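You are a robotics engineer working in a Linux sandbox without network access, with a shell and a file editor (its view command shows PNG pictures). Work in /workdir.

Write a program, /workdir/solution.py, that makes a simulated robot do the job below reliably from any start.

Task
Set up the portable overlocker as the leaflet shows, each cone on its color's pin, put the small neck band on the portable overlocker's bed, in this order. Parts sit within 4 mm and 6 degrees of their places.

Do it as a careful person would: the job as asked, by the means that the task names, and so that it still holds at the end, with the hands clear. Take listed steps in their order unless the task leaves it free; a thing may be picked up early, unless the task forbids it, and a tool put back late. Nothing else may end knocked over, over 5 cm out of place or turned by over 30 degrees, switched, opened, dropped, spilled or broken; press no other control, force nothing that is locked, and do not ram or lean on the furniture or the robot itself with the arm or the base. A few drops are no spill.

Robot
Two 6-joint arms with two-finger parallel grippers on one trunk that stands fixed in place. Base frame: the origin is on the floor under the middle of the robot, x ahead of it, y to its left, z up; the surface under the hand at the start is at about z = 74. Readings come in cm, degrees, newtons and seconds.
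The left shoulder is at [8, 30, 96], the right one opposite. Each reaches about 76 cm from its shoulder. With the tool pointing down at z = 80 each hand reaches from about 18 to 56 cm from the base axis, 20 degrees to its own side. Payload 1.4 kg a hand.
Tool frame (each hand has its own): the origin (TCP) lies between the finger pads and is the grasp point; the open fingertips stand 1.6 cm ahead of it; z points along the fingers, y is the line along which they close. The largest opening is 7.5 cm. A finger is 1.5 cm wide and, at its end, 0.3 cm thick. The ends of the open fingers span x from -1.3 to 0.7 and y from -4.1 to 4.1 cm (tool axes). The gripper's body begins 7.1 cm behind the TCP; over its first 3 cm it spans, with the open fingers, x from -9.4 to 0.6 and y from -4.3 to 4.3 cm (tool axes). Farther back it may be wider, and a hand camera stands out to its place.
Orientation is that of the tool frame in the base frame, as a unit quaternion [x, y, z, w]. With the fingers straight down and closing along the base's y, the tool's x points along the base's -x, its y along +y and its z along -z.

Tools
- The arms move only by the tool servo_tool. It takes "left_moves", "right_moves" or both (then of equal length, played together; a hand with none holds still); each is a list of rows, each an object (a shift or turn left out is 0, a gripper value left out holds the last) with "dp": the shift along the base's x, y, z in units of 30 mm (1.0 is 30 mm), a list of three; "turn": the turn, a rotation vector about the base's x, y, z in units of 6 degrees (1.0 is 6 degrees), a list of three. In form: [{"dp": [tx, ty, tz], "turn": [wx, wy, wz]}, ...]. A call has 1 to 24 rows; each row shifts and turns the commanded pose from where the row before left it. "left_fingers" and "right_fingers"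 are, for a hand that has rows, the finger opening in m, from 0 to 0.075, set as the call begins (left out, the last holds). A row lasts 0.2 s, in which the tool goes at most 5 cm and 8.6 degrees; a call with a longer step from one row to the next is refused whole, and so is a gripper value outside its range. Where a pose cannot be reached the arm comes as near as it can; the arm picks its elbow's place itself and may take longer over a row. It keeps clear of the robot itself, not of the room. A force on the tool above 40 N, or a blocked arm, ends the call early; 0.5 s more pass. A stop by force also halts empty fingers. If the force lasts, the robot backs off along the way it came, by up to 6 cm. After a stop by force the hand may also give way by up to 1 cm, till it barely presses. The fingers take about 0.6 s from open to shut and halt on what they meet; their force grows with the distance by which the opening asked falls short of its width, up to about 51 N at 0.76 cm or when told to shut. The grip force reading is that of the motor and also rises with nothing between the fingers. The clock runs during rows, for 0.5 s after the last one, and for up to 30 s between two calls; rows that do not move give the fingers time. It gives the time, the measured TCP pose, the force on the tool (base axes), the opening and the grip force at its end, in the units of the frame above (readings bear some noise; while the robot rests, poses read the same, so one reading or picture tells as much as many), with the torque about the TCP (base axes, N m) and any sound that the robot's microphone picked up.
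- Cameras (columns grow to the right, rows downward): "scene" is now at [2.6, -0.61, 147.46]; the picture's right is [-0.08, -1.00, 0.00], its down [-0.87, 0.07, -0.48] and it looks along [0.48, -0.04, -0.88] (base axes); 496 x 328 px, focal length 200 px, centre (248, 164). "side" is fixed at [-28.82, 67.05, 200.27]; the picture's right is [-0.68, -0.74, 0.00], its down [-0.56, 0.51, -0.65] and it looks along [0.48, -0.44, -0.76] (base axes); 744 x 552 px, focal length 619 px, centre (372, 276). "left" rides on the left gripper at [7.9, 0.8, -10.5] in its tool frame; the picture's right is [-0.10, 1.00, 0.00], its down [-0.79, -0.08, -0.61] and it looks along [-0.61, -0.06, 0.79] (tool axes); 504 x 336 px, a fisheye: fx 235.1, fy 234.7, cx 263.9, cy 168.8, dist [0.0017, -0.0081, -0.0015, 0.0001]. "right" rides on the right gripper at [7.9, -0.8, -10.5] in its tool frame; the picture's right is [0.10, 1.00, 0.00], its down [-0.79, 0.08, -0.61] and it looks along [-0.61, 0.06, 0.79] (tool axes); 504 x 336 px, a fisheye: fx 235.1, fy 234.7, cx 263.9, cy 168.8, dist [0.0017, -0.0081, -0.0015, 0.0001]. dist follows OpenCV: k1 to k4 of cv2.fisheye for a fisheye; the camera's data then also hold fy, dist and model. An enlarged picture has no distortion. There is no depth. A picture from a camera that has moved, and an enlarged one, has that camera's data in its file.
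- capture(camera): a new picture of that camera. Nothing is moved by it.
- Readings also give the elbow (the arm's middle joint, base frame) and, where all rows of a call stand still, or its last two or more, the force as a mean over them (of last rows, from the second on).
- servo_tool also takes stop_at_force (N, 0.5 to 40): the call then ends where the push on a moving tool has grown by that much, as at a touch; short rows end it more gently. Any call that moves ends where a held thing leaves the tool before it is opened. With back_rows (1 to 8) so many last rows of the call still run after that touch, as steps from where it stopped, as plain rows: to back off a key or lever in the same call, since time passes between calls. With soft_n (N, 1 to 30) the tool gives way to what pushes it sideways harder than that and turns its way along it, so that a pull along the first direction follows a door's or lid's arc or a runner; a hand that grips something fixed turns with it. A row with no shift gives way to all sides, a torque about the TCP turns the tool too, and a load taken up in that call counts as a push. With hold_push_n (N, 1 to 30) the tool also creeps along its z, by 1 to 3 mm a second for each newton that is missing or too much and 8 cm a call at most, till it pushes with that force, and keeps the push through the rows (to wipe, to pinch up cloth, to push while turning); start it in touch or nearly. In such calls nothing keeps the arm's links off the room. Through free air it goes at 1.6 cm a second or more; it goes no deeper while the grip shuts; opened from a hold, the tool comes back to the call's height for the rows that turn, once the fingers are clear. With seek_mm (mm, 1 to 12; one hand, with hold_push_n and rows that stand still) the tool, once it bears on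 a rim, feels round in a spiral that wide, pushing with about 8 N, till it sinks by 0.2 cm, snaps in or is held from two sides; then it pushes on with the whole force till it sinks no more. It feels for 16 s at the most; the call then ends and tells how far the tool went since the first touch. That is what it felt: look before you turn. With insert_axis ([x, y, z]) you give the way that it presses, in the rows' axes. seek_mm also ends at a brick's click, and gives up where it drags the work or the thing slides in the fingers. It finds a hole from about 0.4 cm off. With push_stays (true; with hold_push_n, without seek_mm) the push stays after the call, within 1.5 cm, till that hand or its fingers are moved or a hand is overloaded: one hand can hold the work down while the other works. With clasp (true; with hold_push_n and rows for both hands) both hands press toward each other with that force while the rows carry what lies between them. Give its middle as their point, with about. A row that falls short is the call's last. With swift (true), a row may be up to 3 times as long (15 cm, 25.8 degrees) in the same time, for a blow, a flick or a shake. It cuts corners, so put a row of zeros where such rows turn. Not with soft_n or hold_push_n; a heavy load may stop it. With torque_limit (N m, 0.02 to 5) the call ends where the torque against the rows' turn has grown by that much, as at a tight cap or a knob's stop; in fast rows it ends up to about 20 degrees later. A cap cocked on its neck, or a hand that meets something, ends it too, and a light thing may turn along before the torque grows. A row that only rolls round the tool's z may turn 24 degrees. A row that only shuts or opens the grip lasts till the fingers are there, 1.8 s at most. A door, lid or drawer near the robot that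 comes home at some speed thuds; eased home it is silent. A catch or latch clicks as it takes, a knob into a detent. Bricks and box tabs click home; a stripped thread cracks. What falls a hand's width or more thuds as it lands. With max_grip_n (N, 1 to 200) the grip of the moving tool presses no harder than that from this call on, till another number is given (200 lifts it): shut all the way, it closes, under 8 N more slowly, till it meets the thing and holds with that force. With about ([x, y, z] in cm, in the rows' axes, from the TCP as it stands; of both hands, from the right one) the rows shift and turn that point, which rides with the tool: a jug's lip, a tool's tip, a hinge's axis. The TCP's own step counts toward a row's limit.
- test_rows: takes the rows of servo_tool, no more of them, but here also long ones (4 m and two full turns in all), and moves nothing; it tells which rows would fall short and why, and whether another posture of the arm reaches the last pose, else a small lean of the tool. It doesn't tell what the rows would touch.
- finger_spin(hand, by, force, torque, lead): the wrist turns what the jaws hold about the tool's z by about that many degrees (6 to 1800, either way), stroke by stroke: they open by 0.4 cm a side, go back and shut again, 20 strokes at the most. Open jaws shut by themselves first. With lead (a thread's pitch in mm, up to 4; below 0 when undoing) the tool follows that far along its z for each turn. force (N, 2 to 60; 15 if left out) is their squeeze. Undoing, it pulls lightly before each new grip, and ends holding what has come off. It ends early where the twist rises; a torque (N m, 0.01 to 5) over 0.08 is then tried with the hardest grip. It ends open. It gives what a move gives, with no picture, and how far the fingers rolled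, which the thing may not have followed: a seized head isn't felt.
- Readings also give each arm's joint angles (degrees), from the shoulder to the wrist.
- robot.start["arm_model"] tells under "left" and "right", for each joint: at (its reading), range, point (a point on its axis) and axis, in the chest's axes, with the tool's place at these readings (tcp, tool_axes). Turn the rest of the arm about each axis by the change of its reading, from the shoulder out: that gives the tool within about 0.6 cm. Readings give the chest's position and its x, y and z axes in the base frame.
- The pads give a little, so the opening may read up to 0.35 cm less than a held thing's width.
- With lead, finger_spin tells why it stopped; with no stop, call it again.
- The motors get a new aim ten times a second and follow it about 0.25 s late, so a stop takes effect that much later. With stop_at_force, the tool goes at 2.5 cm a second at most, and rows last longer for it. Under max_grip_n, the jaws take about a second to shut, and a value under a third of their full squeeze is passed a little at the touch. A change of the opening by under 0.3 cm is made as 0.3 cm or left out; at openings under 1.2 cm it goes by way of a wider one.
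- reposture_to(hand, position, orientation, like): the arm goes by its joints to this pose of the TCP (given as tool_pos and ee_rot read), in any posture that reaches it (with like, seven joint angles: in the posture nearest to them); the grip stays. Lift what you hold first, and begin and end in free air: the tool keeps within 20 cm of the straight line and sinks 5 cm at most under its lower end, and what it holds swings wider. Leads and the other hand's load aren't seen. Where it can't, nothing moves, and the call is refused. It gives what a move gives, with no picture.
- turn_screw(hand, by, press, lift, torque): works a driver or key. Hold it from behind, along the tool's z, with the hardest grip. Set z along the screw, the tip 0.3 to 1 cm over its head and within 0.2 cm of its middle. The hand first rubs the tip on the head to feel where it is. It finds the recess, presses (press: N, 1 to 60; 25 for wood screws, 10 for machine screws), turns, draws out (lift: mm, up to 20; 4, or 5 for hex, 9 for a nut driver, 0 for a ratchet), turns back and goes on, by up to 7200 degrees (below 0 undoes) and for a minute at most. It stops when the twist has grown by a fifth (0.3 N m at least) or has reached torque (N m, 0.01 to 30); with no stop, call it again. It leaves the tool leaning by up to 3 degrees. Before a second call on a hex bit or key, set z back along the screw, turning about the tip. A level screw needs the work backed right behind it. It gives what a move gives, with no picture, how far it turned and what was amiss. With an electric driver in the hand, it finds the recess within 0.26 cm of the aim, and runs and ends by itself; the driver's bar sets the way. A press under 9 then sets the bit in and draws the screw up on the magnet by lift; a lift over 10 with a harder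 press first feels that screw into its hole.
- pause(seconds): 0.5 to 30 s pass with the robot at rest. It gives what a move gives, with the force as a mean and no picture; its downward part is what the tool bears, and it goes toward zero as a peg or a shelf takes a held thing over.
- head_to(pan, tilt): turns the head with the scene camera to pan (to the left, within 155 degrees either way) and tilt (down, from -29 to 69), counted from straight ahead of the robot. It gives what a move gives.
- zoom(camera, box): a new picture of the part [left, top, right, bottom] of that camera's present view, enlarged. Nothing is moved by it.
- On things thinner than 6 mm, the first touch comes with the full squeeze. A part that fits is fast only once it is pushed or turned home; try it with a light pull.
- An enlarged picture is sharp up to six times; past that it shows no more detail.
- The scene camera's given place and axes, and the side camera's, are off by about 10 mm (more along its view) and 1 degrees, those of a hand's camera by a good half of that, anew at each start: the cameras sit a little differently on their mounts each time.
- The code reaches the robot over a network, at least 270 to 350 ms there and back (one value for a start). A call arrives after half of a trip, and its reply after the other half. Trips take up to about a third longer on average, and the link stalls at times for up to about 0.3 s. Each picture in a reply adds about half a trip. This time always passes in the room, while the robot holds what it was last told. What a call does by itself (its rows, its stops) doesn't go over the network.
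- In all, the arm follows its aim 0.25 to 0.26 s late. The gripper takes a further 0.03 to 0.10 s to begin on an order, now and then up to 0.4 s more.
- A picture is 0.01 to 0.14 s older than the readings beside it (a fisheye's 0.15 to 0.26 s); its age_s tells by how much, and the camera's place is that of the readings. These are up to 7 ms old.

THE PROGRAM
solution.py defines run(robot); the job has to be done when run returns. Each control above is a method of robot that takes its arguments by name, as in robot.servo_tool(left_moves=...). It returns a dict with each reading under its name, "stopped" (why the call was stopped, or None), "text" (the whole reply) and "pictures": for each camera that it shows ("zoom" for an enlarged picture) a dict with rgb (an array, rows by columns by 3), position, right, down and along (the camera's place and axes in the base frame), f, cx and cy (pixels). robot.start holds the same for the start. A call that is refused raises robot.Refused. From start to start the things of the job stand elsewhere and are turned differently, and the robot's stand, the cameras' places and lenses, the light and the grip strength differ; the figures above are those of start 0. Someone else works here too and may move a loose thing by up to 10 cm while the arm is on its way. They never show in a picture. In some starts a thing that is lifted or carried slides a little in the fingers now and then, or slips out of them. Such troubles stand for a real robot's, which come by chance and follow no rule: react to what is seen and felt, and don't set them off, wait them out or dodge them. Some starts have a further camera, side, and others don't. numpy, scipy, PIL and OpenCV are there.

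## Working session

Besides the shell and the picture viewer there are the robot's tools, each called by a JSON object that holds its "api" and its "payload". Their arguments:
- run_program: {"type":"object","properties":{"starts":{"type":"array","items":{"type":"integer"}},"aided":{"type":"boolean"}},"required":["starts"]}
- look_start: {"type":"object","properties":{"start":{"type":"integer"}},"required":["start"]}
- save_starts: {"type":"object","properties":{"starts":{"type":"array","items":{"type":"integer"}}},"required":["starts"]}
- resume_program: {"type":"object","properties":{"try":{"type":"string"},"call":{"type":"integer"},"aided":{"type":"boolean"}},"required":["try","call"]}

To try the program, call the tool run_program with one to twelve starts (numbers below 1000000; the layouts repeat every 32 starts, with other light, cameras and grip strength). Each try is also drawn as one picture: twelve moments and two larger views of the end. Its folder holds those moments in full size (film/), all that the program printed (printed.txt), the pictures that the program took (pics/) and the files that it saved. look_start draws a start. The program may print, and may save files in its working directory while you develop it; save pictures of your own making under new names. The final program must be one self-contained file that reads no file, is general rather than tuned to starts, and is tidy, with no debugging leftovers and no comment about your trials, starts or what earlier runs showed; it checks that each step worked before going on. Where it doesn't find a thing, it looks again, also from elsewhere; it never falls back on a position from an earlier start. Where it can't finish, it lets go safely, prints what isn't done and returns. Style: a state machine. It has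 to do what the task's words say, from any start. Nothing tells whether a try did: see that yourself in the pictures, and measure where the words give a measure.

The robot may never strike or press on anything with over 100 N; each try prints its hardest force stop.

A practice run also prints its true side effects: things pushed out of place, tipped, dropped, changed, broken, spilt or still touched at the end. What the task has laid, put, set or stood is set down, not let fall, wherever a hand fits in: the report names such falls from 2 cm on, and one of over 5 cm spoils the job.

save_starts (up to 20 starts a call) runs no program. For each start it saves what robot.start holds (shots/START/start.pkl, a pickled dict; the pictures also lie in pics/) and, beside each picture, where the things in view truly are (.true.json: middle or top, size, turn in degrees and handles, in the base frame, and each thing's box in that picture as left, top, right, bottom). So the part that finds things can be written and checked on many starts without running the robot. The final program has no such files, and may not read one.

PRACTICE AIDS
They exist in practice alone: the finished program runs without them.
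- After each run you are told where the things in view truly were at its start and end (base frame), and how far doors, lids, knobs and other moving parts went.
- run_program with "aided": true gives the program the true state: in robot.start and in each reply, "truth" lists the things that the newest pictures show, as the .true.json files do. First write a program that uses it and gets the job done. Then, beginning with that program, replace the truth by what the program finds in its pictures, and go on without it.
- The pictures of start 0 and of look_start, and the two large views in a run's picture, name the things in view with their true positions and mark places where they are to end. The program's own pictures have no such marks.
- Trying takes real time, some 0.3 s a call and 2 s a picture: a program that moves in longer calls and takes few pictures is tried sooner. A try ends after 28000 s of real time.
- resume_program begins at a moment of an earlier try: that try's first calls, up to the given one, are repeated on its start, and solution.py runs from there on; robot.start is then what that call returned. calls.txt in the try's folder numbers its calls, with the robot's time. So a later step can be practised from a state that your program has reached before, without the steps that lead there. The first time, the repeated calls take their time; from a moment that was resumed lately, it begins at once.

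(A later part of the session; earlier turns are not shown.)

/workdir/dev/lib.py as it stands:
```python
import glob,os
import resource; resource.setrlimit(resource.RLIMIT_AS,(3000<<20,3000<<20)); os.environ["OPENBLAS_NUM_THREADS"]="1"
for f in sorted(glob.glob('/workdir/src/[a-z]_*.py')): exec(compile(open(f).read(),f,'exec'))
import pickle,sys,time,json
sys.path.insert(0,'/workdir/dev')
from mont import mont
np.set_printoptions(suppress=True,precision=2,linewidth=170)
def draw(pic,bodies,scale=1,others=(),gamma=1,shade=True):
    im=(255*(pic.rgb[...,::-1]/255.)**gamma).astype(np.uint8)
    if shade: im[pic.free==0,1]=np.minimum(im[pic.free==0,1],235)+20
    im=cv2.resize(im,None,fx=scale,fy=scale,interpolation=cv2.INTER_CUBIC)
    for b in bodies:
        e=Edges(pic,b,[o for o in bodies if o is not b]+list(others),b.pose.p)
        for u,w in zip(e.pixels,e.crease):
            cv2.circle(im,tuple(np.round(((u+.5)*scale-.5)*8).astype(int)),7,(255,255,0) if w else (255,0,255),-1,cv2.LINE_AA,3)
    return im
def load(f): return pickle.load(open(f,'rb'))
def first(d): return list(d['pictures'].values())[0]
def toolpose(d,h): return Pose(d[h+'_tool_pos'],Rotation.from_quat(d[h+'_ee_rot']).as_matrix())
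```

```bash
cd /workdir; cat src/j_bench.py
```

```text
# --------------------------------------------------------------------------- what is known of the bench

PARKED = np.array([0, -20, 61, 69, 0, 0.0])
HEAD_POSES = ((0, 55), (20, 50), (-20, 50))
SURE = 0.6  # the likeness from which on a sighting is trusted
FIELD = [(x, y, z) for x, z in ((17, TABLE_TOP), (80, TABLE_TOP), (66, TABLE_TOP + 29)) for y in (-80, 80)]


def other_sides(point, places):
    """A taste for near viewpoints that show the point aslant, and from other sides than these places do."""
    def taste(joints, eyes):
        views = unit(eyes - point)
        alike = sum(ramp(views @ unit(place - point), 0.6, 0.95) for place in places)
        return 6 * alike + 2 * ramp(views[:, 2], 0.6, 0.95) + np.linalg.norm(eyes - point, axis=1) / 12
    return taste


class Part:
    """A thing of the job: loose, in an arm's hand at its grip, or in its seat on the machine."""

    def __init__(self, name, kind):
        self.name, self.kind, self.pose = name, kind, None
        self.arm = self.grasp = self.grip = self.seat = None
        self.score, self.seen_close, self.last_pose = 0.0, False, None
        self.handled = self.ambiguous = False

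    def lose(self):
        self.last_pose = self.pose or self.last_pose
        self.pose = self.arm = self.grasp = self.grip = self.seat = None

    @property
    def body(self):
        return self.kind.body.at(self.pose)

    @property
    def middle(self):
        return self.pose(self.kind.middle)

    @property
    def mark(self):
        return self.pose(self.kind.mark)

    def ride(self):
        """Moves the part to where the hand has it now."""
        self.pose = self.arm.tool @ self.grip

    def sits_at(self, goal):
        """Whether the part, as it was last seen, is at the goal with all its feet down."""
        kind = self.kind
        miss, feet = goal.local(self.middle) - kind.middle, kind.skin[kind.skin[:, 2] < 1]
        turn = max(self.pose.tilt, 0 if kind.round else abs(wrap(self.pose.yaw - goal.yaw, 180)))
        rises = (goal.local(self.pose(feet)) - feet)[:, 2]
        return norm(miss[:2]) < 0.45 + 0.03 * kind.middle[2] and turn < 6 and max(abs(rises.max()), np.ptp(rises)) < 0.67


class Bench:
    """The table with all on it, as the cameras show it."""

    def __init__(self, robot, parts):
        self.rig, self.parts = Rig(robot), parts
        self.machine = self.table = self.block = None
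        self.heaps, self.low_heaps, self.spots = [], [], None
        self.room = Body([Box((0, 130), (-130, 130), (60, TABLE_TOP)), Box((-9, 15.5), (-45, 45), (60, 84)),
                          Lathe(-5.5, 0, [(4.5, 80), (4.5, 160)])])
        self.generator = np.random.default_rng(0)
        self.heaps_yield = False
        self.orderly = None  # the last picture of the survey in which no part was missing
        self.mistakes = []  # kinds and places of faint sightings that a close look did not bear out

    def things(self, without=None):
        """The parts and the tree's block."""
        bodies = [part.body for part in self.parts if part.pose and part is not without]
        in_block = self.block and without and without.pose and norm(without.pose.p[:2] - self.block.pose.p[:2]) < 1.5
        return bodies + ([self.block] if self.block and not in_block else [])

    def scenery(self, without=None):
        heaps = self.low_heaps if self.heaps_yield else self.heaps
        return [self.room, *([self.machine] if self.machine else []), *self.things(without), *heaps]

    def obstacles(self, arm, without=None):
        other = self.rig.other(arm)
        return self.scenery(without) + [other.body(other.joints, other.opening)]

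    def load(self, arm):
        return next((part for part in self.parts if part.arm is arm), None)

    # ----- moving through free space

    def travel_to(self, arm, joints, speed=3.2):
        """Takes the arm round all obstacles to a posture."""
        held = self.load(arm)
        course = Course(arm, arm.joints, joints, arm.opening, self.obstacles(arm, held), held and held.grip(held.kind.skin))
        path = course.find() if course.end_gaps[1] > -0.3 else None
        if path is None:
            raise Setback('no free way for the %s arm' % arm.name)
        arrived = arm.follow(path, speed)
        if held:
            held.ride()
        if not arrived:
            raise Setback('the %s arm did not arrive' % arm.name)

    def go(self, arm, tool):
        self.travel_to(arm, arm.posture_for(tool))

    def unfold(self, arm):
        """Draws the hand back and up before anything is known of the table."""
        arm.fingers(3.0)
        foot = arm_base(arm.side) * [1, 1, 0]
        arm.glide(Pose(foot + 24 * unit((arm.tool.p - foot) * [1, 1, 0]) + max(arm.tool.p[2], 91) * Z, arm.tool.R), 2.5)
        arm.glide(arm.tool.shifted(12 * Z), 2.5)
        if not arm.follow([arm.joints, np.r_[arm.joints[0], PARKED[1:]], PARKED], 3.2):
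            raise Setback('the %s arm did not get clear of the table' % arm.name)

    def park(self, arm):
        if travel(arm.joints, PARKED) > 3:
            self.travel_to(arm, PARKED)

    # ----- the scene camera

    def survey(self):
        """Finds the machine, the loose parts and what else is on the table."""
        picture = self.rig.panorama(FIELD)
        self.locate_machine(picture)
        if self.table is None:
            self.table = table_in(picture)
            (_, far), (right, left) = self.table
            self.room = Body(self.room.shapes + [Box((-60, 130), (right - 30, right), (0, 200)),
                                                 Box((30, 130), (left + 5, left + 30), (0, 200)),
                                                 Box((far, far + 30), (-130, 130), (0, 200)),
                                                 Box((far - 25, far), (-130, 130), (119, 200))])
        for part in self.parts:
            if part.pose and not part.seat and not part.arm:
                score, pose = sight(picture, part.kind, part.pose, [self.machine, *self.things(part)])
                part.seen_close = False
                if score < max(0.65 * part.score, 0.3):
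                    part.lose()
                elif norm(pose(part.kind.middle) - part.middle) > 0.8:
                    part.pose = pose
        self.locate_lost(picture, changes(picture, self.orderly))
        if self.orderly is None or all(part.pose for part in self.parts):
            self.orderly = picture
        area = self.unexplained(picture)
        blobs = clutter_in(picture, self.table, area)
        self.heaps, self.low_heaps = ([heap_over(picture, pixels, slope) for pixels in blobs] for slope in (2.2, 0.5))
        self.spots = bare_spots(picture, self.table, area)
        return picture

    def locate_machine(self, picture):
        """Finds the machine; the first time, its standing level on the table tells how the camera sits."""
        body = self.machine or Body(machine_shapes())
        fit = self.machine and fit_pose(body, [picture], spread(0.3, 0.4), self.things(), body.pose(MACHINE_MIDDLE), False)
        if not fit or fit.quality < 0.6:
            fit = find_machine(picture, body)
            if not fit or fit.quality < 0.45:
                raise Setback('the overlocker is not in sight')
            fit = fit_pose(body.at(fit.pose), [picture], spread(0.7, 1), pivot=fit.pose(MACHINE_MIDDLE), search=False)
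        level = upright(np.r_[fit.pose(MACHINE_MIDDLE)[:2], TABLE_TOP + MACHINE_MIDDLE[2]], fit.pose.yaw) @ Pose(-MACHINE_MIDDLE)
        if not self.machine:
            picture.pose = level @ fit.pose.inv() @ picture.pose
            self.rig.askew = picture.given.inv() @ picture.pose
        if not self.machine or norm(level.p - body.pose.p) > 0.4 or abs(wrap(level.yaw - body.pose.yaw)) > 0.8:
            self.machine = body.at(level)
        for part in self.parts:
            if part.seat:
                part.pose = self.machine.pose @ part.seat

    def head_look(self, point):
        """A close-up of the scene camera, placed by the machine in it as far as that shows."""
        picture = self.rig.close_up(point)
        fit = fit_pose(self.machine, [picture], spread(0.1, 0.15), self.things(), point, False)
        if fit.quality > 0.4:
            picture.pose = self.machine.pose @ fit.pose.inv() @ picture.pose
        return picture

    def unexplained(self, picture, without=None):
        known = [self.machine, *self.things(without), *picture.blockers]
        return ~np.any([picture.silhouette(body, 3) for body in known], axis=0)

    def locate_lost(self, picture, changed=False):
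        """Searches what is unexplained or changed in the picture for the parts whose places are not known."""
        for kind in dict.fromkeys(part.kind for part in self.parts if not part.pose):
            lost = [part for part in self.parts if part.kind is kind and not part.pose]
            found = sightings(picture, kind, self.table, self.unexplained(picture) | changed, [self.machine, *self.things()],
                              len(lost), any(part.handled for part in lost))
            for score, pose in found:
                taken = [part.middle for part in self.parts if part.pose]
                taken += [place for other, place in self.mistakes if other is kind and score < SURE]
                if lost and score > 0.33 and all(norm(pose(kind.middle) - place) > 3 for place in taken):
                    part = lost.pop()
                    part.pose, part.score, part.seen_close, part.ambiguous = pose, score, False, kind.boxy and part.handled
                    if kind.stand and pose.tilt < 10 and pose.p[2] < TABLE_TOP + 2:
                        self.block = Body(kind.stand, pose)

    def doubt_place(self, part):
        """Forgets where a part was thought to be, after a close look did not show it there."""
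        if part.score < SURE:
            self.mistakes.append((part.kind, part.middle))
        part.lose()

    # ----- the hands' cameras

    def viewpoint(self, arm, points, distances, taste=None, without=None):
        """A posture from which the arm's camera sees the points from such a distance, or None."""
        draw, count = self.generator, 2000
        R = about(2, draw.uniform(-130, 130, count)) @ about(1, -draw.uniform(0, 85, count)) @ POINTING_DOWN
        R = R @ about(2, draw.normal(0, 20, count))
        eyes = points.mean(0) - draw.uniform(*distances, (count, 1)) * (R @ arm.mount.R @ unit([0, -0.33, 1]))
        joints, room = arm.joints_to(eyes - R @ arm.mount.p, R)
        eyes, joints = eyes[room > 10], joints[room > 10]
        costs = travel(joints, arm.joints) / 60 + (joints[:, 4] / 80) ** 2 + (taste(joints, eyes) if taste else 0)
        best, order = (np.inf, None), np.argsort(costs)[:300]
        if len(order):
            order = order[arm.clearance(joints[order], arm.opening, self.obstacles(arm)) >= FAR - 0.01]
        blockers = self.obstacles(arm, without)[1:]
        for k in order[:60]:
            if costs[k] < best[0]:
                hidden = np.any([body.hides(points, eyes[k]) for body in blockers], axis=0).mean()
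                if hidden < 0.7 and costs[k] + 5 * hidden < best[0]:
                    best = costs[k] + 5 * hidden, joints[k]
        return best[1]

    def hand_look(self, arm):
        """A picture of the hand's camera, placed by the machine in it as far as that shows; a surprise takes a second one."""
        expected, known, held = arm.tool, (arm.errors, arm.doubt), self.load(arm)
        for _ in range(2):
            arm.errors, arm.doubt = known
            picture = arm.picture()
            arm.learn(picture, self.machine, self.things())
            if norm(arm.tool.p - expected.p) < 0.45:
                break
        if held:
            held.ride()
        return picture

    def look_at(self, points, distances, taste=None, without=None):
        """A picture of the points from a free hand that is brought there for it, or None."""
        for arm in sorted(self.rig.arms, key=lambda arm: -arm.side * points[:, 1].mean()):
            if not self.load(arm):
                self.park(self.rig.other(arm))
                joints = self.viewpoint(arm, points, distances, taste, without)
                if joints is not None:
                    self.travel_to(arm, joints)
                    return self.hand_look(arm)
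        return None

    def search(self, part):
        """Looks down on the table piece by piece, from where the part was last; tells if it turned up."""
        lost = [other for other in self.parts if other.kind is part.kind and not other.pose]
        start = part.last_pose.p if part.last_pose else self.machine.pose.p + 20 * X
        rows = np.arange(self.table[0, 0] + 9, self.table[0, 0] + 50, 17)
        spots = np.array(list(product(rows, np.linspace(*self.table[1] + [12, -12], 6), [TABLE_TOP + 3])))
        for spot in sorted(spots, key=lambda spot: norm(spot - start)):
            points = spot + 6 * np.array([X, Y, -X, -Y])
            picture = self.look_at(points, (28, 42), lambda joints, eyes: -4 * unit(eyes - spot)[:, 2])
            if picture:
                self.locate_lost(picture)
            if any(other.pose for other in lost):
                return True
        return False

    def examine(self, part):
        """Finds from several sides how a fallen box lies, since one view of it may deceive."""
        kind, spot, others = part.kind, part.middle, [self.machine, *self.things(part)]
        pictures, guesses = [self.head_look(spot)], [part.pose]
        for _ in range(2):
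            taste = other_sides(spot, [picture.pose.p for picture in pictures])
            picture = self.look_at(part.pose(kind.skin[:12]), (30, 42), taste, part)
            if picture:
                pictures.append(picture)
                found = sightings(picture, kind, self.table, self.unexplained(picture, part), others, 2, True)
                guesses += [pose for _, pose in found if norm(pose(kind.middle) - spot) < 15][:3]

        def fitted(pose):
            pose = fit_pose(kind.body.at(pose), pictures, spread(1.2, 6), others, pose(kind.middle)).pose
            fits = (fit_pose(kind.body.at(pose), [picture], spread(0.4, 1), others, pose(kind.middle)) for picture in pictures)
            return np.mean([fit.quality for fit in fits]), pose

        pose = max(map(fitted, guesses), key=lambda result: result[0])[1]
        quality, part.pose = max((fitted(kind.rolled(pose, angle)) for angle in range(0, 360, 90)), key=lambda result: result[0])
        if quality < 0.4:
            self.doubt_place(part)
            raise Setback('the %s cannot be made out' % part.name)
        if kind.slotted:
            self.find_underside(part)
        part.ambiguous, part.score = False, 0.0

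    def find_underside(self, part):
        """Looks at the top or the underside of a slotted part, and turns its pose over if that is the other one."""
        x, y = np.meshgrid(np.linspace(-5, 5, 21), np.linspace(-1.8, 1.8, 19))
        axis, faces = part.pose.R[:, 2], [part.pose(np.dstack([x, y, 0 * x + z])) for z in (0, 2 * part.kind.middle[2])]
        picture = self.look_at(np.vstack([face[::9, ::10] for face in faces]).reshape(-1, 3), (22, 38),
                               lambda joints, eyes: -8 * np.abs(unit(eyes - part.middle) @ axis), part)
        picture = picture or self.head_look(part.middle)
        from_top = (picture.pose.p - part.middle) @ axis > 0
        shade = np.median(Picture.sample(picture.value, picture.project(faces[int(from_top)])), axis=1)
        ripple = np.ptp(shade - np.polyval(np.polyfit(y[:, 0], shade, 2), y[:, 0])) / shade.mean()
        if (ripple > 0.04) == from_top:
            part.pose = part.kind.rolled(part.pose, 180)
        return ripple, shade, picture

    def calibrate(self, arm):
        """Finds the camera's mount and colour cast, then the arm's errors, from a few views of the machine."""
        marks = self.machine.pose([(x, 0, PLATE_TOP + 1) for x in (-12.2, -5.2, 5.2)] + [(-7, y, BED_TOP + 1) for y in (-10, -22)])

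        def novelty(joints, eyes):
            modes = Posture(arm.side, joints).error_modes()
            return -1.5 * np.log(np.einsum('nij,jk,nik->n', modes, arm.doubt, modes)) + 3 * ramp(eyes[:, 2], 112, 100)

        mounts, whites, good = [], [], 0
        arm.fingers(3.0)
        for view in range(11):
            joints = self.viewpoint(arm, marks, (30, 44 + 2 * view), novelty)
            if joints is None:
                continue
            self.travel_to(arm, joints)
            picture = arm.picture()
            whites.append(picture.white)
            if len(mounts) < 3:
                mounts.append(arm.find_mount(picture))
                arm.mount = max(mounts, key=lambda m: m[0])[1]
                arm.place(picture)
            good += arm.learn(picture, self.machine, self.things()) > 0.5
            if good == 6:
                arm.white, arm.calibrated = np.median(whites, 0), True
                return
        raise Setback('the %s camera does not find the machine' % arm.name)

    def refit(self, part, pictures, covariance, search=True, widen=False):
        """Fits a part to the pictures, if asked with wider doubt while the fit is poor; tells how well its outline agreed."""
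        covariance, others = part.kind.unspun(covariance, part.pose), [self.machine, *self.things(part)]
        fit = fit_pose(part.body, pictures, covariance, others, part.middle, search, True)
        for width, poor in ((3, 0.65), (7, 0.45)):
            if widen and fit.quality < poor:
                wider = fit_pose(part.body, pictures, width ** 2 * covariance, others, part.middle, True, True)
                if wider.quality > fit.quality + 0.1 and wider.agreed > fit.agreed:
                    fit = wider
        if fit.quality > 0.25:
            part.pose = upright(fit.pose.p, fit.pose.yaw) if part.kind.soft else fit.pose
            if part.arm:
                part.grip = part.arm.tool.inv() @ part.pose
        return fit.quality

    def table_stops(self, part):
        """Poses in which the part may be put down on bare table near where it is."""
        (points, room), kind, stops = self.spots, part.kind, []
        order = np.argsort(np.linalg.norm(points - part.middle, axis=1) + 3 * np.abs(points[:, 0] - 35))
        for rest in kind.rests + kind.leans if kind.round or part.pose.tilt > 45 else kind.rests[:1]:
            sizes, chosen = np.ptp(rest(kind.skin), axis=0), []
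            needed = norm(np.sort(sizes)[1:] if kind.round else sizes[:2]) / 2 + 1.5
            for point in points[order][room[order] > needed]:
                if len(chosen) < 4 and all(norm(point - other) > 7 for other in chosen):
                    chosen.append(point)
            stops += [Pose(point + rest.p - R @ kind.middle * (X + Y), R) for point in chosen for R in kind.turnings(rest, 30)]
        return [] if kind.stand else stops

    def air_stops(self, part):
        """Poses in free air between the arms, where one may hand the part to the other."""
        kind, stops = part.kind, []
        for x, y, R in product((27, 34), (-20, -8, 4, 16), kind.turnings(kind.rests[0], 30)):
            poses = (Pose((x, y, TABLE_TOP + height) - R @ kind.middle, R) for height in (23, 29, 35))
            stops += islice((pose for pose in poses if self.room_for(part, pose) >= FAR), 1)
        return stops

    def room_for(self, part, pose):
        """How far the part at this pose would be from all else."""
        gaps = np.full(len(part.kind.skin), FAR)
        for body in self.scenery(part):
            body.limit(pose(part.kind.skin), gaps)
        return gaps.min()
```

```bash
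cd /workdir; cat src/g_plan.py; sed -n 70,132p src/f_parts.py
```

```text
# --------------------------------------------------------------------------- planning

FAR = 3.0  # clearance beyond this counts for nothing


class Reach:
    """One arm's geometry: its true tool pose is its reading plus error modes whose sizes are learnt on the way."""

    def __init__(self, side):
        self.side = side
        count = Posture(side, np.zeros(6)).error_modes().shape[-1]
        self.errors, self.doubt = np.r_[USUAL_SAG, np.zeros(count - 2)], np.eye(count)

    def true_poses(self, posture):
        twists = posture.error_modes() @ self.errors
        return posture.p + twists[:, :3], spins(twists[:, 3:]) @ posture.R

    def joints_to(self, p, R):
        """The joint readings at which the tool truly has these poses, and their room to their limits."""
        joints, room = joints_for(self.side, p, R)
        for _ in range(2):
            twists = Posture(self.side, joints).error_modes() @ self.errors
            joints, room = joints_for(self.side, p - twists[:, :3], spins(-twists[:, 3:]) @ R)
        return joints, room

    def balls(self, joints, opening, load=None):
        """Centres and radii of the links, the hand and the points of its load, for each row of joints."""
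        posture = Posture(self.side, joints)
        p, R = self.true_poses(posture)
        hand = hand_balls(self.side, round(opening, 1))
        if load is not None:
            hand = np.vstack([hand, np.c_[load, np.zeros(len(load))]])
        centres = p[:, None] + hand[:, :3] @ R.transpose(0, 2, 1)
        return np.concatenate([posture.link_balls(), centres], 1), np.r_[LINK_RADII, hand[:, 3]]

    def body(self, joints, opening):
        """The arm as an obstacle to the other one."""
        centres, radii = self.balls(joints, opening)
        chosen = radii > 0.35
        return Body([Balls(centres[0, chosen], radii[chosen] + 1.0)])

    def clearance(self, joints, opening, obstacles, load=None, part=None):
        """The least gap to the obstacles and the arm's own foot; a part may lie closer, between the fingers."""
        centres, radii = self.balls(joints, opening, load)
        posture = Posture(self.side, joints)
        points, sizes = centres.reshape(-1, 3), np.tile(radii, len(centres))
        distances = sizes + FAR
        for body in obstacles:
            body.limit(points, distances)
        if part is not None:
            own = sizes + FAR
            part.limit(points, own)
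            distances = np.minimum(distances, own + np.where(sizes < 0.7, 0.5, 0))
        gaps = (distances - sizes).reshape(len(centres), -1).min(1)
        foot = np.tile(arm_base(self.side), (len(centres), 1, 1))
        own = np.concatenate([foot, foot - 7 * Z, centres[:, :3]], 1)
        hand = np.arange(len(radii)) >= len(LINK_RADII) - 4
        apart = np.linalg.norm(centres[:, hand, None] - own[:, None], axis=-1) - radii[hand, None] - 6.0
        radius = ((posture.wrist - arm_base(self.side)) * posture.outward).sum(1)
        return np.min([gaps, apart.min((1, 2)), radius - 9], axis=0)


class Site:
    """A tool pose at a part, with the way by which the open hand comes or leaves."""

    def __init__(self, tool, way, cost):
        self.tool, self.way, self.cost = tool, way, cost


APPROACH = 7.0


def best_site(reach, kind, grasp, pose, rise, obstacles):
    """The best way to have the grasp on a part at this pose, such that it can rise by so much in the hand."""
    frames = pose.R @ kind.symmetries
    p, R = pose.p + frames @ grasp.pose.p, frames @ grasp.pose.R
    if joints_for(reach.side, p, R)[1].max() < -8:
        return None
    joints, room = reach.joints_to(p, R)
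    raised, raised_room = reach.joints_to(p + rise * Z, R)
    room = np.minimum(room, raised_room)
    keep = np.flatnonzero(room > 1)
    if not len(keep):
        return None
    part = kind.body.at(pose)
    gap = reach.clearance(joints[keep], grasp.opening, obstacles, part=part)
    keep, gap = keep[gap > 0.1], gap[gap > 0.1]
    if not len(keep):
        return None
    p, R, joints, raised, room = p[keep], R[keep], joints[keep], raised[keep], room[keep]
    for share in (0.3, 0.65, 1.0):
        gap = np.minimum(gap, reach.clearance(joints + share * (raised - joints), grasp.width, obstacles) - 0.2 * share)
    best = None
    for way in (-R[:, :, 2], unit(Z - R[:, :, 2]), np.tile(Z, (len(p), 1))):
        away, away_room = reach.joints_to(p + APPROACH * way, R)
        least = gap
        for share in (0.15, 0.35, 0.65, 1.0):
            along = reach.joints_to(p + share * APPROACH * way, R)[0]
            least = np.minimum(least, reach.clearance(along, grasp.opening, obstacles, part=part) - 0.3 * share)
        slack = np.minimum(room, away_room)
        cost = (3 * ramp(least, 1.3, 0.1) ** 2 + 0.3 * ramp(least, FAR, 0) + 2 * ramp(slack, 14, 1) ** 2
                + 0.6 * (joints[:, 4] / 80) ** 2 + 0.3 * (joints[:, 5] / 110) ** 2)
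        cost[(least < 0.1) | (slack < 1)] = np.inf
        k = cost.argmin()
        if cost[k] < (best.cost if best else np.inf):
            best = Site(Pose(p[k], R[k]), APPROACH * way[k], cost[k])
    return best


class Hold:
    """An arm's grasp on a part at one site; without a site the part is in the hand already."""

    def __init__(self, arm, grasp, site, cost):
        self.arm, self.grasp, self.site, self.cost = arm, grasp, site, cost

    def body(self):
        """The arm as it stands at the site."""
        joints = self.arm.joints_to(self.site.tool.p[None], self.site.tool.R[None])[0]
        return self.arm.body(joints, self.grasp.opening)


class Leg:
    """What is done in one grasp: the part is taken by the pick and brought to the target, at the place.

    The target is its seat, a spot on the table, or a pose in the air where the taker takes it over.
    """

    def __init__(self, pick, target, place, cost, final=False, taker=None):
        self.arm, self.grasp, self.pick = pick.arm, pick.grasp, pick.site
        self.target, self.place, self.cost, self.final, self.taker = target, place, cost, final, taker


class Planner:
    """Plans how a part gets from where it is to its seat, over which it needs room to rise."""

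    def __init__(self, arms, kind, start, goal, rise, obstacles, held=None):
        self.arms, self.kind, self.obstacles, self.held = arms, kind, obstacles, held
        self.start, self.goal, self.rise = start, goal, rise
        self.options = [(arm, grasp) for grasp in sorted(kind.grasps, key=lambda g: g.cost) for arm in arms]
        self.pick, self.place = lru_cache(None)(self.pick), lru_cache(None)(self.place)

    def hold(self, arm, grasp, pose, rise, cost, others=()):
        site = best_site(arm, self.kind, grasp, pose, rise, [*self.obstacles, *others])
        return site and Hold(arm, grasp, site, cost + site.cost)

    def pick(self, arm, grasp):
        return self.held or self.hold(arm, grasp, self.start, self.kind.lift, grasp.cost)

    def place(self, arm, grasp):
        return self.hold(arm, grasp, self.goal, self.rise, grasp.sway)

    def direct(self):
        best = None
        for arm, grasp in [(self.held.arm, self.held.grasp)] if self.held else self.options:
            bound = best.cost if best else np.inf
            pick = grasp.cost + grasp.sway < bound and self.pick(arm, grasp)
            place = pick and pick.cost + grasp.sway < bound and self.place(arm, grasp)
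            if place and pick.cost + place.cost < bound:
                best = Leg(pick, self.goal, place.site, pick.cost + place.cost, final=True)
        return best

    def few(self, find, extra):
        """The cheapest few holds of each arm at each width, with grasps that differ."""
        chosen = []
        for hold in sorted(filter(None, (find(*option) for option in self.options)), key=lambda h: h.cost + extra(h)):
            own = [h.grasp.pose for h in chosen if h.arm is hold.arm and h.grasp.width == hold.grasp.width]
            if len(own) < 5 and all(norm(hold.grasp.pose.twist_to(pose) * [6, 6, 6, 1, 1, 1]) > 17 for pose in own):
                chosen.append(Hold(hold.arm, hold.grasp, hold.site, hold.cost + extra(hold)))
        return chosen

    def cheapest(self, holds, pose, rise, bound, others=()):
        """The best of these holds that also serves at the pose, and how it does, if cheaper than bound."""
        best = None
        for hold in holds:
            there = hold.cost < bound and self.hold(hold.arm, hold.grasp, pose, rise, hold.cost, others)
            if there and there.cost < bound:
                best, bound = (hold, there), there.cost
        return best or (None, None)

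    def detour(self, stops, aloft, bound):
        """The first leg of the best plan with a change of grasp at one of the stops, if cheaper than bound."""
        picks = [self.held] if self.held else self.few(self.pick, lambda hold: 0)
        places = self.few(self.place, lambda hold: hold.grasp.cost)
        best, rise = None, 0.0 if aloft else self.kind.lift
        for stop, taker in product(stops, self.arms):
            takes = [hold for hold in places if hold.arm is taker]
            gives = [hold for hold in picks if not (aloft and hold.arm is taker)]
            if not takes or not gives:
                continue
            pick, down = self.cheapest(gives, stop, rise, bound - takes[0].cost)
            up = down and self.cheapest(takes, self.kind.settled(stop), rise, bound - down.cost,
                                        [down.body()] if aloft else [])[1]
            if up and aloft:
                down = self.hold(pick.arm, pick.grasp, stop, rise, pick.cost, [up.body()])
            if up and down and down.cost + up.cost < bound:
                bound = down.cost + up.cost
                best = Leg(pick, stop, down.site, bound + DETOUR_COST, taker=up if aloft else None)
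        return best

    def plan(self, table_stops, air_stops):
        best = self.direct()
        for stops, aloft in ((table_stops, False), (air_stops, True)):
            if not best or best.cost > 3.5 + 4 * (not best.final):
                best = self.detour(stops, aloft, best.cost - DETOUR_COST if best else np.inf) or best
        return best


DETOUR_COST = 1.0
JOINT_TRAVEL = np.array([0.7, 0.7, 0.6, 0.4, 0.3, 0.2])  # roughly the hand's way in cm per degree
PATH_MARGIN = 2.0


def travel(a, b):
    return np.linalg.norm((a - b) * JOINT_TRAVEL, axis=-1)


class Course:
    """The search for joint waypoints from start to goal that keep clear of the obstacles and tip the hand little."""

    def __init__(self, reach, start, goal, opening, obstacles, load):
        self.side, self.ends, self.margin = reach.side, np.array([start, goal]), PATH_MARGIN
        self.clearance = lambda joints: reach.clearance(joints, opening, obstacles, load)
        self.end_gaps, self.end_ups = self.clearance(self.ends), Posture(self.side, self.ends).R[:, 2]
        self.tipping = angle_between(*self.end_ups) + (110 if load is None else 60)

    def strays(self, joints):
        """Whether the hand is tipped far from how it is at the ends, or the arm needlessly stretched."""
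        tipped = np.degrees(np.arccos(np.clip(Posture(self.side, joints).R[:, 2] @ self.end_ups.T, -1, 1))).sum(1)
        return (tipped > self.tipping) | (joints[:, 2] < min(self.ends[:, 2].min() - 8, 45))

    def free_share(self, a, b):
        """How much of the way from a to b is clear; near the ends less room has to do."""
        count = int(travel(a, b)) + 1
        joints = a + np.outer(np.arange(1, count + 1) / count, b - a)
        needed = (self.end_gaps + 0.12 * travel(joints[:, None], self.ends)).min(1) - 0.15
        blocked = (self.clearance(joints) < np.minimum(needed, self.margin)) | self.strays(joints)
        return blocked.argmax() / count if blocked.any() else 1.0

    def passable(self, a, b):
        return self.free_share(a, b) == 1

    def arches(self):
        """Ways that go up, across and down, the shortest first."""
        ends, paths = Posture(self.side, self.ends), []
        for rise, back, level in product((4, 8, 13, 19, 26, 34), (0, 8), (0, 1)):
            heights = rise + level * (ends.p[:, 2].max() - ends.p[:, 2])
            shifts = np.outer(heights, Z) - back * ends.outward
            (low, low_room), (high, room) = (joints_for(self.side, ends.p + k * shifts, ends.R) for k in (0.4, 1))
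            if min(*low_room, *room) > 3:
                paths.append(np.array([self.ends[0], low[0], high[0], high[1], low[1], self.ends[1]]))
        return sorted(paths, key=lambda path: travel(path[1:], path[:-1]).sum())

    def landmarks(self, generator, count):
        """Random postures round the straight way, mostly over it and nearer to the robot."""
        way = Posture(self.side, self.ends[0] + generator.uniform(0, 1, (count, 1)) * (self.ends[1] - self.ends[0]))
        p = way.p + generator.uniform([-25, -15, -4], [8, 15, 30], (count, 3))
        R = spins(generator.normal(0, [10, 10, 35], (count, 3))) @ way.R
        joints, room = joints_for(self.side, p, R)
        return joints[(room > 4) & ~self.strays(joints)]

    def grown(self, generator, tries):
        """A way where two random trees from the ends meet, or None."""
        trees = [[[end]] for end in self.ends]
        for turn, target in enumerate(self.landmarks(generator, 4 * tries)[:tries]):
            joined = []
            for tree in trees[::1 if turn % 2 else -1]:
                branch = tree[travel(np.array([path[-1] for path in tree]), target).argmin()]
                share = self.free_share(branch[-1], target)
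                target = branch[-1] + (1 if share == 1 else 0.7 * share) * (target - branch[-1])
                if travel(branch[-1], target) < 1 and share < 1:
                    break
                tree.append(branch + [target])
                joined.append(share == 1)
            if joined[1:] == [True]:
                return trees[0][-1] + trees[1][-1][-2::-1]
        return None

    def shortened(self, path, generator, tries):
        path = list(path)
        for _ in range(tries):
            if len(path) > 2:
                i, j = np.sort(generator.choice(len(path) - 1, 2, replace=False))
                a, b = (path[k] + np.clip(generator.uniform(-0.5, 1.5), 0, 1) * (path[k + 1] - path[k]) for k in (i, j))
                if self.passable(a, b):
                    path = path[:i + 1] + [a, b] + path[j + 1:]
                    path = path[:1] + [q for p, q in zip(path, path[1:]) if travel(p, q) > 1e-6]
        return path

    def find(self):
        for path in [self.ends, *self.arches()]:
            if all(self.passable(path[k], path[k + 1]) for k in np.argsort(-travel(path[1:], path[:-1]))):
                return list(path)
        generator = np.random.default_rng(0)
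        for self.margin in (PATH_MARGIN, PATH_MARGIN / 2):
            path = self.grown(generator, 700)
            if path is not None:
                return self.shortened(path, generator, 40)
        return None
        return about(2, np.arange(0, period, step)) @ rest.R


def skin_points(body):
    """Points spread over the body's edges and sides."""
    eyes = 500 * np.array([X, Y, X + Y, X - Y, Z + 0.01 * X])
    points = np.vstack([s.outline(eye)[:, :3] for s in body.shapes if s.weight for eye in eyes])
    chosen, room = [], np.full(len(points), np.inf)
    while room.max() > 1.1:
        chosen.append(points[room.argmax()])
        room = np.minimum(room, np.linalg.norm(points - chosen[-1], axis=1))
    return np.array(chosen)


def lean_cost(tilt, best):
    return ((tilt - best) / 60) ** 2


def holder_kind():
    grasps = [Grasp(1.75 * Z, aimed(0, tilt), 3.3, lean_cost(tilt, 15), 0.9) for tilt in range(-90, 91, 10)]
    return Kind(holder_shapes(), 36, grasps, 3.0, 15, 1, falls=(110.6 * X, 180 * X), lean=38)


def cone_kind(colour):
    grasps = [Grasp(height * Z, aimed(0, tilt), width, lean_cost(tilt, 25) + cost, 0.9)
              for height, width, cost in ((7.6, 4.5, 0), (5.2, 4.95, 0.5)) for tilt in range(-80, 91, 10)]
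    grasps += [Grasp(height * Z, aimed(0, sign * tilt), width, 1.5 + tilt / 100, 0.9)
               for height, width in ((5.2, 4.95), (3.4, 5.3)) for tilt in range(100, 151, 10) for sign in (1, -1)]
    return Kind(cone_shapes(colour), 36, grasps, 3.0, 20, falls=(95.5 * X,))


def extension_kind():
    grasps = [Grasp((x, 0, 6.2), aimed(0, tilt), 5.5, lean_cost(tilt, 10) + abs(x) / 2, 0.9,
                    (0.6 if tilt >= 0 else -0.45, 0, FINGER_TIP))
              for x in (0, -2) for tilt in range(-40, 51, 10)]
    grasps += [Grasp(spot, spin(turn * X) @ aimed(0, tilt), width, 1.5 + lean_cost(tilt, 0) / 2, 0.9, (-0.2, 0, FINGER_TIP))
               for turn, spot, width in ((90, (0, -0.5, 3.65), 7.3), (180, (0, 0, 2.5), 5.5)) for tilt in range(-60, 61, 10)]
    grasps += [Grasp((-6, 0, 3.65), aimed(0, tilt), 5.5, 1.5, 0.9) for tilt in range(60, 121, 15)]
    return Kind(extension_shapes(), 2, grasps, 3.0, 45, falls=BOX_FALLS, slotted=True)


def catcher_kind():
    grasps = [Grasp((x, y, 2.8), aimed(0, tilt), 0.25, lean_cost(tilt, 15) + abs(x) / 6, 0.7)
              for x in (0, -1.5, -3) for y in (-2.12, 2.12) for tilt in range(-40, 61, 10)]
    grasps += [Grasp((x, y, 2.9), aimed(90, tilt), 0.25, lean_cost(tilt, 15) + 0.8 + abs(y) / 2, 0.7)
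               for x in (-5.37, 5.37) for y in (0, -0.5) for tilt in range(-40, 51, 5)]
    grasps += [Grasp((0, 0, 1.6), aimed(0, 180 + tilt), 4.5, 1.5 + lean_cost(tilt, 0) / 2, 0.9) for tilt in range(-60, 61, 10)]
    return Kind(catcher_shapes(), 2, grasps, 3.0, 30, falls=BOX_FALLS)


def tree_kind():
    grasps = [Grasp((x, 0, 27.9), aimed(0, tilt), 1.4, lean_cost(tilt, 30) + abs(x) / 3, 1.1, (-0.3, 0, 0.8), 4.0)
              for x in (0, -2.6) for tilt in range(-40, 81, 10)]
    grasps += [Grasp(height * Z, aimed(yaw, tilt), width, lean_cost(tilt, 70) + cost, 1.0, (-0.4, 0, depth))
               for height, width, depth, cost in ((15.0, 1.45, 0.3, 0), (11.0, 0.9, 0.7, 0.5))
               for yaw in range(0, 180, 10) for tilt in (55, 62, 69, 76, 83, 90)]
    return Kind(tree_shapes(), 2, grasps, 5.5, 45, 5, stand=block_shapes())


def band_kind():
    grasps = [Grasp(0.5 * Z, aimed(0, tilt), 0.6, lean_cost(tilt, 0), 3.4, (0.6 if tilt >= 0 else -0.45, 0, FINGER_TIP))
              for tilt in range(-30, 41, 10)]
    return Kind(band_shapes(), 2, grasps, 6.0, 45, soft=True)
```

```bash
cd /workdir; cat dev/off.py dev/dbg.py dev/build.py; ls runs/038_start28; dev/lg 038_start28 follow learn 2>/dev/null | tail -40 | cut -c1-220
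```

```text
# offline: restore a snapshot as a Job without robot
exec(open('/workdir/dev/lib.py').read())
import io
def restore(run,call=None):
    d=glob.glob(f'/workdir/runs/{run}')[0]; st=load('/workdir/shots/0/start.pkl')
    class Fake:
        start=st
        class Refused(Exception): pass
    job=Job(Fake); kinds=[s.kind for s in job.steps]
    class U(pickle.Unpickler):
        def persistent_load(s,k): return Fake if k=='robot' else kinds[k]
        def find_class(s,m,n): return globals()[n] if n in globals() and not m.startswith(('numpy','scipy','builtins','copyreg')) else super().find_class(m,n)
    job.__dict__.update(U(open(f'{d}/snap{call}.pkl','rb')).load())
    for s in job.steps:
        if not hasattr(s,'rise'): s.rise=s.mouth-s.drop+1.8
    return job
def snaps(run): return sorted(int(f.split('snap')[-1][:-4]) for f in glob.glob(f'/workdir/runs/{run}/snap*'))
def dsc(s): return s and f'{s.cost:.1f}(t{angle_between(s.tool.R[:,2],-Z):.0f} h{heading(s.tool.R[:,2]):.0f})'
def course(job,arm,a,b,opening,part=None,grip=None):
    t=time.time(); c=Course(arm,a,b,opening,job.hands.obstacles(arm,part),part and grip(part.kind.skin)); p=c.find()
    if p is None: return f'NONE {time.time()-t:.1f}s gaps {c.end_gaps}'
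    p=np.array(p); fine=np.vstack([np.linspace(u,v,10) for u,v in zip(p,p[1:])]); P=Posture(arm.side,fine)
    return f'{len(p)}pt {travel(p[1:],p[:-1]).sum():.0f}/{travel(a,b):.0f} z{P.p[:,2].max():.0f} {time.time()-t:.1f}s'
def rehearse(job):
    t=time.time()
    try: job.plan()
    except Setback as e: return f'{e} {time.time()-t:.0f}s'
    l,part,arm=job.leg,job.part,job.leg.arm
    s=f"{job.step.name[-7:]} {l.cost:.1f} {arm.name[0]} w{l.grasp.width} {dsc(l.pick)} {dsc(l.place)} {'' if l.final else 'air' if l.taker else 'table'} {time.time()-t:.0f}s"
    if l.pick:
        grip=l.pick.tool.inv()@part.pose; rise=job.step.rise if l.final else 0 if l.taker else part.kind.lift
        s+=' | '+course(job,arm,arm.joints,arm.posture_for(l.pick.tool.shifted(l.pick.way)),l.grasp.opening)
        s+=' | '+course(job,arm,arm.posture_for(l.pick.tool.shifted(part.kind.lift*Z)),arm.posture_for(l.place.tool.shifted(rise*Z)),l.grasp.width,part,grip)
    return s
if __name__=='__main__' and len(sys.argv)>1:
    for a in sys.argv[1:]:
        run,calls=(a.split('@')+[''])[:2]
        for c in map(int,calls.split(',')) if calls else snaps(run): print(run[9:],c,rehearse(restore(run,c)),flush=True)
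import pickle,time,traceback,os
np.set_printoptions(suppress=True,precision=2,linewidth=200)
T0=time.time(); DBG={'n':0,'truth':None,'calls':0}; LOGF=open('log.txt','w')
def say(*a): print(f'[{DBG["calls"]}|{DBG.get("clock",0):.0f}|{time.time()-T0:.0f}]',*a,flush=True,file=LOGF)
_call=Rig.call
def call(self,control,**kw):
    try: r=_call(self,control,**kw)
    except Exception as e: say('REFUSED',control,e); raise
    DBG['calls']+=1; DBG['clock']=r.get('clock',DBG.get('clock',0))
    if r.get('truth') and r.get('pictures'): DBG['truth']=r['truth']
    if r.get('stopped'): say('STOPPED',str(r['stopped'])[:110])
    if 'sound' in r.get('text','').lower(): say('SOUND',[l for l in r['text'].split('\n') if 'sound' in l.lower()])
    DBG['last']=r
    return r
Rig.call=call
def overlay(pic,bodies,tag,others=(),scale=2):
    im=cv2.resize((255*(pic.rgb[...,::-1]/255.)**.75).astype(np.uint8),None,fx=scale,fy=scale,interpolation=cv2.INTER_CUBIC)
    for b in bodies:
        e=Edges(pic,b,[o for o in bodies if o is not b]+list(others),b.pose.p)
        for u,w in zip(e.pixels,e.crease):
            cv2.circle(im,tuple(np.round(((u+.5)*scale-.5)*8).astype(int)),6,(255,255,0) if w else (255,0,255),-1,cv2.LINE_AA,3)
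    cv2.imwrite(f'o{DBG["calls"]:04d}_{tag}.jpg',im,[1,85])
def true_machine():
    for t in DBG['truth'] or []:
        if 'top' in t: DBG['M']=upright(t['top'],t['yaw'])@Pose((11,17,-9.5))
    return DBG.get('M')
def versus(bench,part):
    M=true_machine()
    if M is None: return ''
    mine=bench.machine.pose.local(part.middle); C=[t for t in DBG['truth'] if t['name'].split()[-1]==part.name.split()[-1] and 'centre' in t]
    if not C: return 'untold'
    t=min(C,key=lambda t:norm(M.local(t['centre'])-mine))
    return f"err {mine-M.local(t['centre'])} true tilt {t.get('tilt')} yaw {t.get('yaw')}"
_refit=Bench.refit
def refit(self,part,pictures,cov,search=True,widen=False):
    b=part.pose; q=_refit(self,part,pictures,cov,search,widen); d=b.twist_to(part.pose)
    say(f'refit {part.name} q{q:.2f} at',self.machine.pose.local(part.pose.p),f't{part.pose.tilt:.1f} y{part.pose.yaw:.1f} d{norm(d[:3]):.2f}/{norm(d[3:]):.1f}',versus(self,part))
    for i,p in enumerate(pictures): overlay(p,[part.body,self.machine],part.name.split()[-1]+str(i),self.things(part))
    return q
Bench.refit=refit
_learn=Arm.learn
def learn(self,pic,lm,others):
    b=self.tool; f=_learn(self,pic,lm,others); d=b.twist_to(self.tool)
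    if f<.5 or norm(d[:3])>.3 or norm(d[3:])>.6 or not self.calibrated: say(f'learn {self.name} q{f:.2f} n{DBG["fit"].agreed:.0f}',d if f else '')
    if not self.calibrated: overlay(pic,[lm],'cal',others,1)
    return f
Arm.learn=learn
_fm=Arm.find_mount
def fm(self,pic):
    q,m=_fm(self,pic); say(f'mount {self.name} q{q:.2f}',self.given_mount.twist_to(m),pic.white); return q,m
Arm.find_mount=fm
_survey=Bench.survey
def survey(self):
    p=_survey(self); overlay(p,[self.machine]+[q.body for q in self.parts if q.pose],'survey',scale=1)
    lost=[q.name for q in self.parts if not q.pose]; say('survey M',self.machine.pose.p,f'{self.machine.pose.yaw:.1f}','lost',lost,'heaps',len(self.heaps))
    return p
Bench.survey=survey
_ex=Bench.examine
def examine(self,part):
    b=part.pose; _ex(self,part); say('examined',b(part.kind.middle),f't{b.tilt:.0f} ->',part.middle,f't{part.pose.tilt:.0f} z',part.pose.R[:,2],versus(self,part))
Bench.examine=examine
_fu=Bench.find_underside
def fu(self,part):
    r,s,p=_fu(self,part); say(f'underside ripple {r:.3f} facing {unit(p.pose.p-part.middle)@part.pose.R[:,2]:.2f}',(100*s/s.mean()).round().astype(int)); overlay(p,[part.body],'under')
Bench.find_underside=fu
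_lower=Hands.lower
def lower(self,part,goal,force,least):
    b=goal.local(part.pose.p); h=_lower(self,part,goal,force,least); say(f'lower F{force} from {b} h {h:.2f}',goal.local(part.pose.p)[:2],part.arm.force.round()); return h
Hands.lower=lower
_grip=Hands.grip
def grip(self,part,arm,grasp,hold):
    try: _grip(self,part,arm,grasp,hold)
    finally: say('grip',arm.opening,'of',grasp.width)
Hands.grip=grip
_follow=Arm.follow
def follow(self,path,speed):
    ok=_follow(self,path,speed)
    if not ok: say('MISS joints',self.joints,'path',np.round(path).astype(int).tolist(),txt(DBG['last']))
    return ok
Arm.follow=follow
def traced(name):
    f=getattr(Job,name)
    def g(self):
        if name not in('plan','survey'): say('==',name.upper(),self.step.name)
        try: r=f(self)
        except Setback as e: say('!! SETBACK',e); raise
        if name=='plan' and r not in(State.SEARCH,State.EXAMINE):
            l=self.leg; d=lambda s:s and f'{s.cost:.1f}(t{angle_between(s.tool.R[:,2],-Z):.0f} h{heading(s.tool.R[:,2]):.0f})'
            say(f'== PLAN {self.step.name} {l.cost:.1f} {l.arm.name} w{l.grasp.width}',self.part.pose.p,d(l.pick),d(l.place),'final' if l.final else f'via {l.target.p} {l.target.yaw:.0f}/{l.target.tilt:.0f}','air' if l.taker else '','yield' if self.hands.heaps_yield else '')
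        return r
    setattr(Job,name,g)
for _s in State:
    if _s is not State.END: traced(_s.name.lower())
def txt(r): return (r['text'].split('clock')[0]+'|'+r['text'].split('head pan')[1][20:]).replace('\n',' ')[:600]
FITS=[]; _fit=fit_pose
def fit_pose(body,pictures,covariance,others=(),pivot=None,search=True,thorough=False):
    pics=[(int(p.rgb.sum()),p.pose,p.white,list(p.blockers)) for p in pictures]
    f=DBG['fit']=_fit(body,pictures,covariance,others,pivot,search,thorough)
    if pictures[0].rgb.shape[1]<600 and len(FITS)<400: FITS.append(dict(call=DBG['calls'],pics=pics,body=body,cov=covariance,others=list(others),pivot=pivot,search=search,fit=f,truth=DBG['truth']))
    return f
def dump():
    import sys,types
    m=types.ModuleType(__name__); m.__dict__.update(globals()); sys.modules[__name__]=m
    pickle.dump(FITS,open('fits.pkl','wb'))
_run=run
def run(robot):
    try: _run(robot)
    finally: dump(); print(f'real {time.time()-T0:.0f}s, cpu {time.process_time():.0f}s, {DBG["calls"]} calls, {__import__("resource").getrusage(0).ru_maxrss>>10} MB')
SETBACKS_A_STEP=int(5)
import io,base64
def snapshot(job):
    import sys,types
    m=types.ModuleType(__name__); m.__dict__.update(globals()); sys.modules[__name__]=m
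    kinds=[s.kind for s in job.steps]
    class P(pickle.Pickler):
        def persistent_id(s,o):
            if o is job.robot: return 'robot'
            if isinstance(o,Kind): return kinds.index(o)
    with open(f'snap{DBG["calls"]}.pkl','wb') as f: P(f).dump(job.__dict__)
def restore(job,data):
    kinds=[s.kind for s in job.steps]; robot=job.robot
    class U(pickle.Unpickler):
        def persistent_load(s,k): return robot if k=='robot' else kinds[k]
        def find_class(s,m,n): return globals()[n] if n in globals() and not m.startswith(('numpy','scipy','builtins','copyreg')) else super().find_class(m,n)
    job.__dict__.update(U(io.BytesIO(data)).load())
_plan=Job.plan
def plan(self):
    snapshot(self); return _plan(self)
Job.plan=plan
RESUME=None
_init=Job.__init__
def init(self,robot):
    if RESUME is None: return _init(self,robot)
    class Fake: start=RESUME_START
    _init(self,Fake); self.robot=robot; restore(self,base64.b64decode(RESUME[1])); DBG['calls']=RESUME[0]
    Job.start=lambda self:State.PLAN
Job.__init__=init
import glob,sys,base64,pickle
s=''.join(open(f).read() for f in sorted(glob.glob('/workdir/src/[a-z]_*.py')))
for f in sys.argv[1:]:
    if '@' in f:
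        run,call=f.split('@'); d=glob.glob(f'/workdir/runs/{run}*')[0]
        st=pickle.load(open('/workdir/shots/0/start.pkl','rb')); st={k:v for k,v in st.items() if k.startswith(('left','right','pictures'))}
        st['pictures']={k:{**v,'rgb':v['rgb'][:40,:40].copy()} for k,v in st['pictures'].items() if k in('left','right')}
        s+=f'\nRESUME=({call},{base64.b64encode(open(f"{d}/snap{call}.pkl","rb").read())})\nRESUME_START=pickle.loads(base64.b64decode({base64.b64encode(pickle.dumps(st))}))\n'
    else: s+='\n\n'+open('/workdir/dev/'+f+'.py').read()
open('/workdir/solution.py','w').write(s); compile(s,'solution.py','exec'); print(s.count('\n'),'lines',len(s)//1000,'kB')
calls.txt
film
film.png
fits.pkl
log.txt
o0017_survey.jpg
o0022_cal.jpg
o0024_cal.jpg
o0028_cal.jpg
o0032_cal.jpg
o0034_cal.jpg
o0038_cal.jpg
o0044_cal.jpg
o0046_cal.jpg
o0050_cal.jpg
o0052_cal.jpg
o0056_cal.jpg
o0058_cal.jpg
o0062_extension0.jpg
o0064_extension0.jpg
o0070_extension0.jpg
o0083_survey.jpg
o0097_under.jpg
o0105_survey.jpg
o0110_extension0.jpg
o0114_extension0.jpg
o0120_extension0.jpg
o0125_extension0.jpg
pics
printed.txt
snap105.pkl
snap59.pkl
snap83.pkl
solution.py
[62|127|80] refit bed extension q0.97 at [11.3 -39.1 0.72] t0.4 y1.1 d0.27/0.8 err [0.42 -0.19 -0.03] T 0 yaw -88.0
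[64|130|82] refit bed extension q0.94 at [11.31 -39.18 0.86] t0.2 y0.8 d0.15/0.4 err [0.41 -0.27 0.11] T 0 yaw -88.0
[66|134|83] grip 5.44 of 5.5
[70|137|86] refit bed extension q0.88 at [11.08 -39.28 3.51] t0.5 y0.9 d0.07/0.1 err [0.3 -0.16 0.16] T 0 yaw -88.0
[70|137|87] TEST drop [27.53 -50.85 82.8 ] tilt 85 k17
[75|150|92] == RECOVER bed extension
[83|156|109] survey M [37.3 17.03 74. ] -0.5 lost [] heaps 3
[83|156|109] == EXAMINE bed extension
[97|208|142] underside ripple 0.045 facing -0.92 [90 90 91 92 93 94 96 97 99 99 100 102 103 104 106 107 108 111 116]
[97|208|142] examined [26.9 -50.92 77.7 ] t2 -> [26.69 -50.54 78.12] t178 z [-0.02 -0.04 -1. ] err [-0.24 0.34 0.52] T 0 yaw -97.0
[105|214|148] survey M [37.3 17.03 74. ] -0.5 lost [] heaps 3
[105|214|152] == PLAN bed extension 12.9 right w5.5 [26.75 -50.39 81.77] 2.4(t59 h-9) 1.0(t30 h30) via [21.83 -43.07 83.6 ] 30/90 
[110|231|157] refit bed extension q0.82 at [-9.95 -68.22 7.56] t178.4 y-7.1 d0.74/1.0 err [-0.15 -0.33 0.31] T 0 yaw -97.0
[114|236|160] refit bed extension q0.43 at [-9.93 -68.21 7.58] t179.0 y-7.6 d0.03/0.8 err [-0.14 -0.27 0.33] T 0 yaw -97.0
[116|240|161] grip 5.47 of 5.5
[120|244|164] refit bed extension q0.44 at [-10.05 -68.18 10.42] t179.1 y-7.2 d0.11/0.6 err [-0.11 -0.2 0.37] T 1 yaw -97.0
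[125|263|182] refit bed extension q0.96 at [-15.17 -60.15 12.51] t90.5 y-116.0 d0.11/0.6 err [-0.2 -0.45 0.18] T 90 yaw 120.0
[125|263|182] == SET_DOWN bed extension
[130|270|184] lower F3 from [-2.03 0.01 -0.07] h 0.93 [-0.93 0.02] [-1. 1. 0.]
[132|273|190] !! SETBACK no free way for the right arm
[132|273|190] == RECOVER bed extension
[132|273|197] !! SETBACK no free way for the right arm
[132|273|197] == RECOVER bed extension
[132|273|202] !! SETBACK no free way for the right arm
[132|273|202] == RECOVER bed extension
[132|273|207] !! SETBACK no free way for the right arm
[132|273|207] == RECOVER bed extension
[132|273|213] !! SETBACK no free way for the right arm
[132|273|213] == RECOVER bed extension
[132|273|218] !! SETBACK no free way for the right arm
[132|273|218] == RECOVER bed extension
[132|273|223] !! SETBACK no free way for the right arm
[132|273|223] == RECOVER bed extension
[132|273|228] !! SETBACK no free way for the right arm
[132|273|228] == RECOVER bed extension
[132|273|233] !! SETBACK no free way for the right arm
[132|273|233] == RECOVER bed extension
[132|273|238] !! SETBACK no free way for the right arm
[132|273|238] == RECOVER bed extension
[132|273|242] !! SETBACK no free way for the right arm
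```

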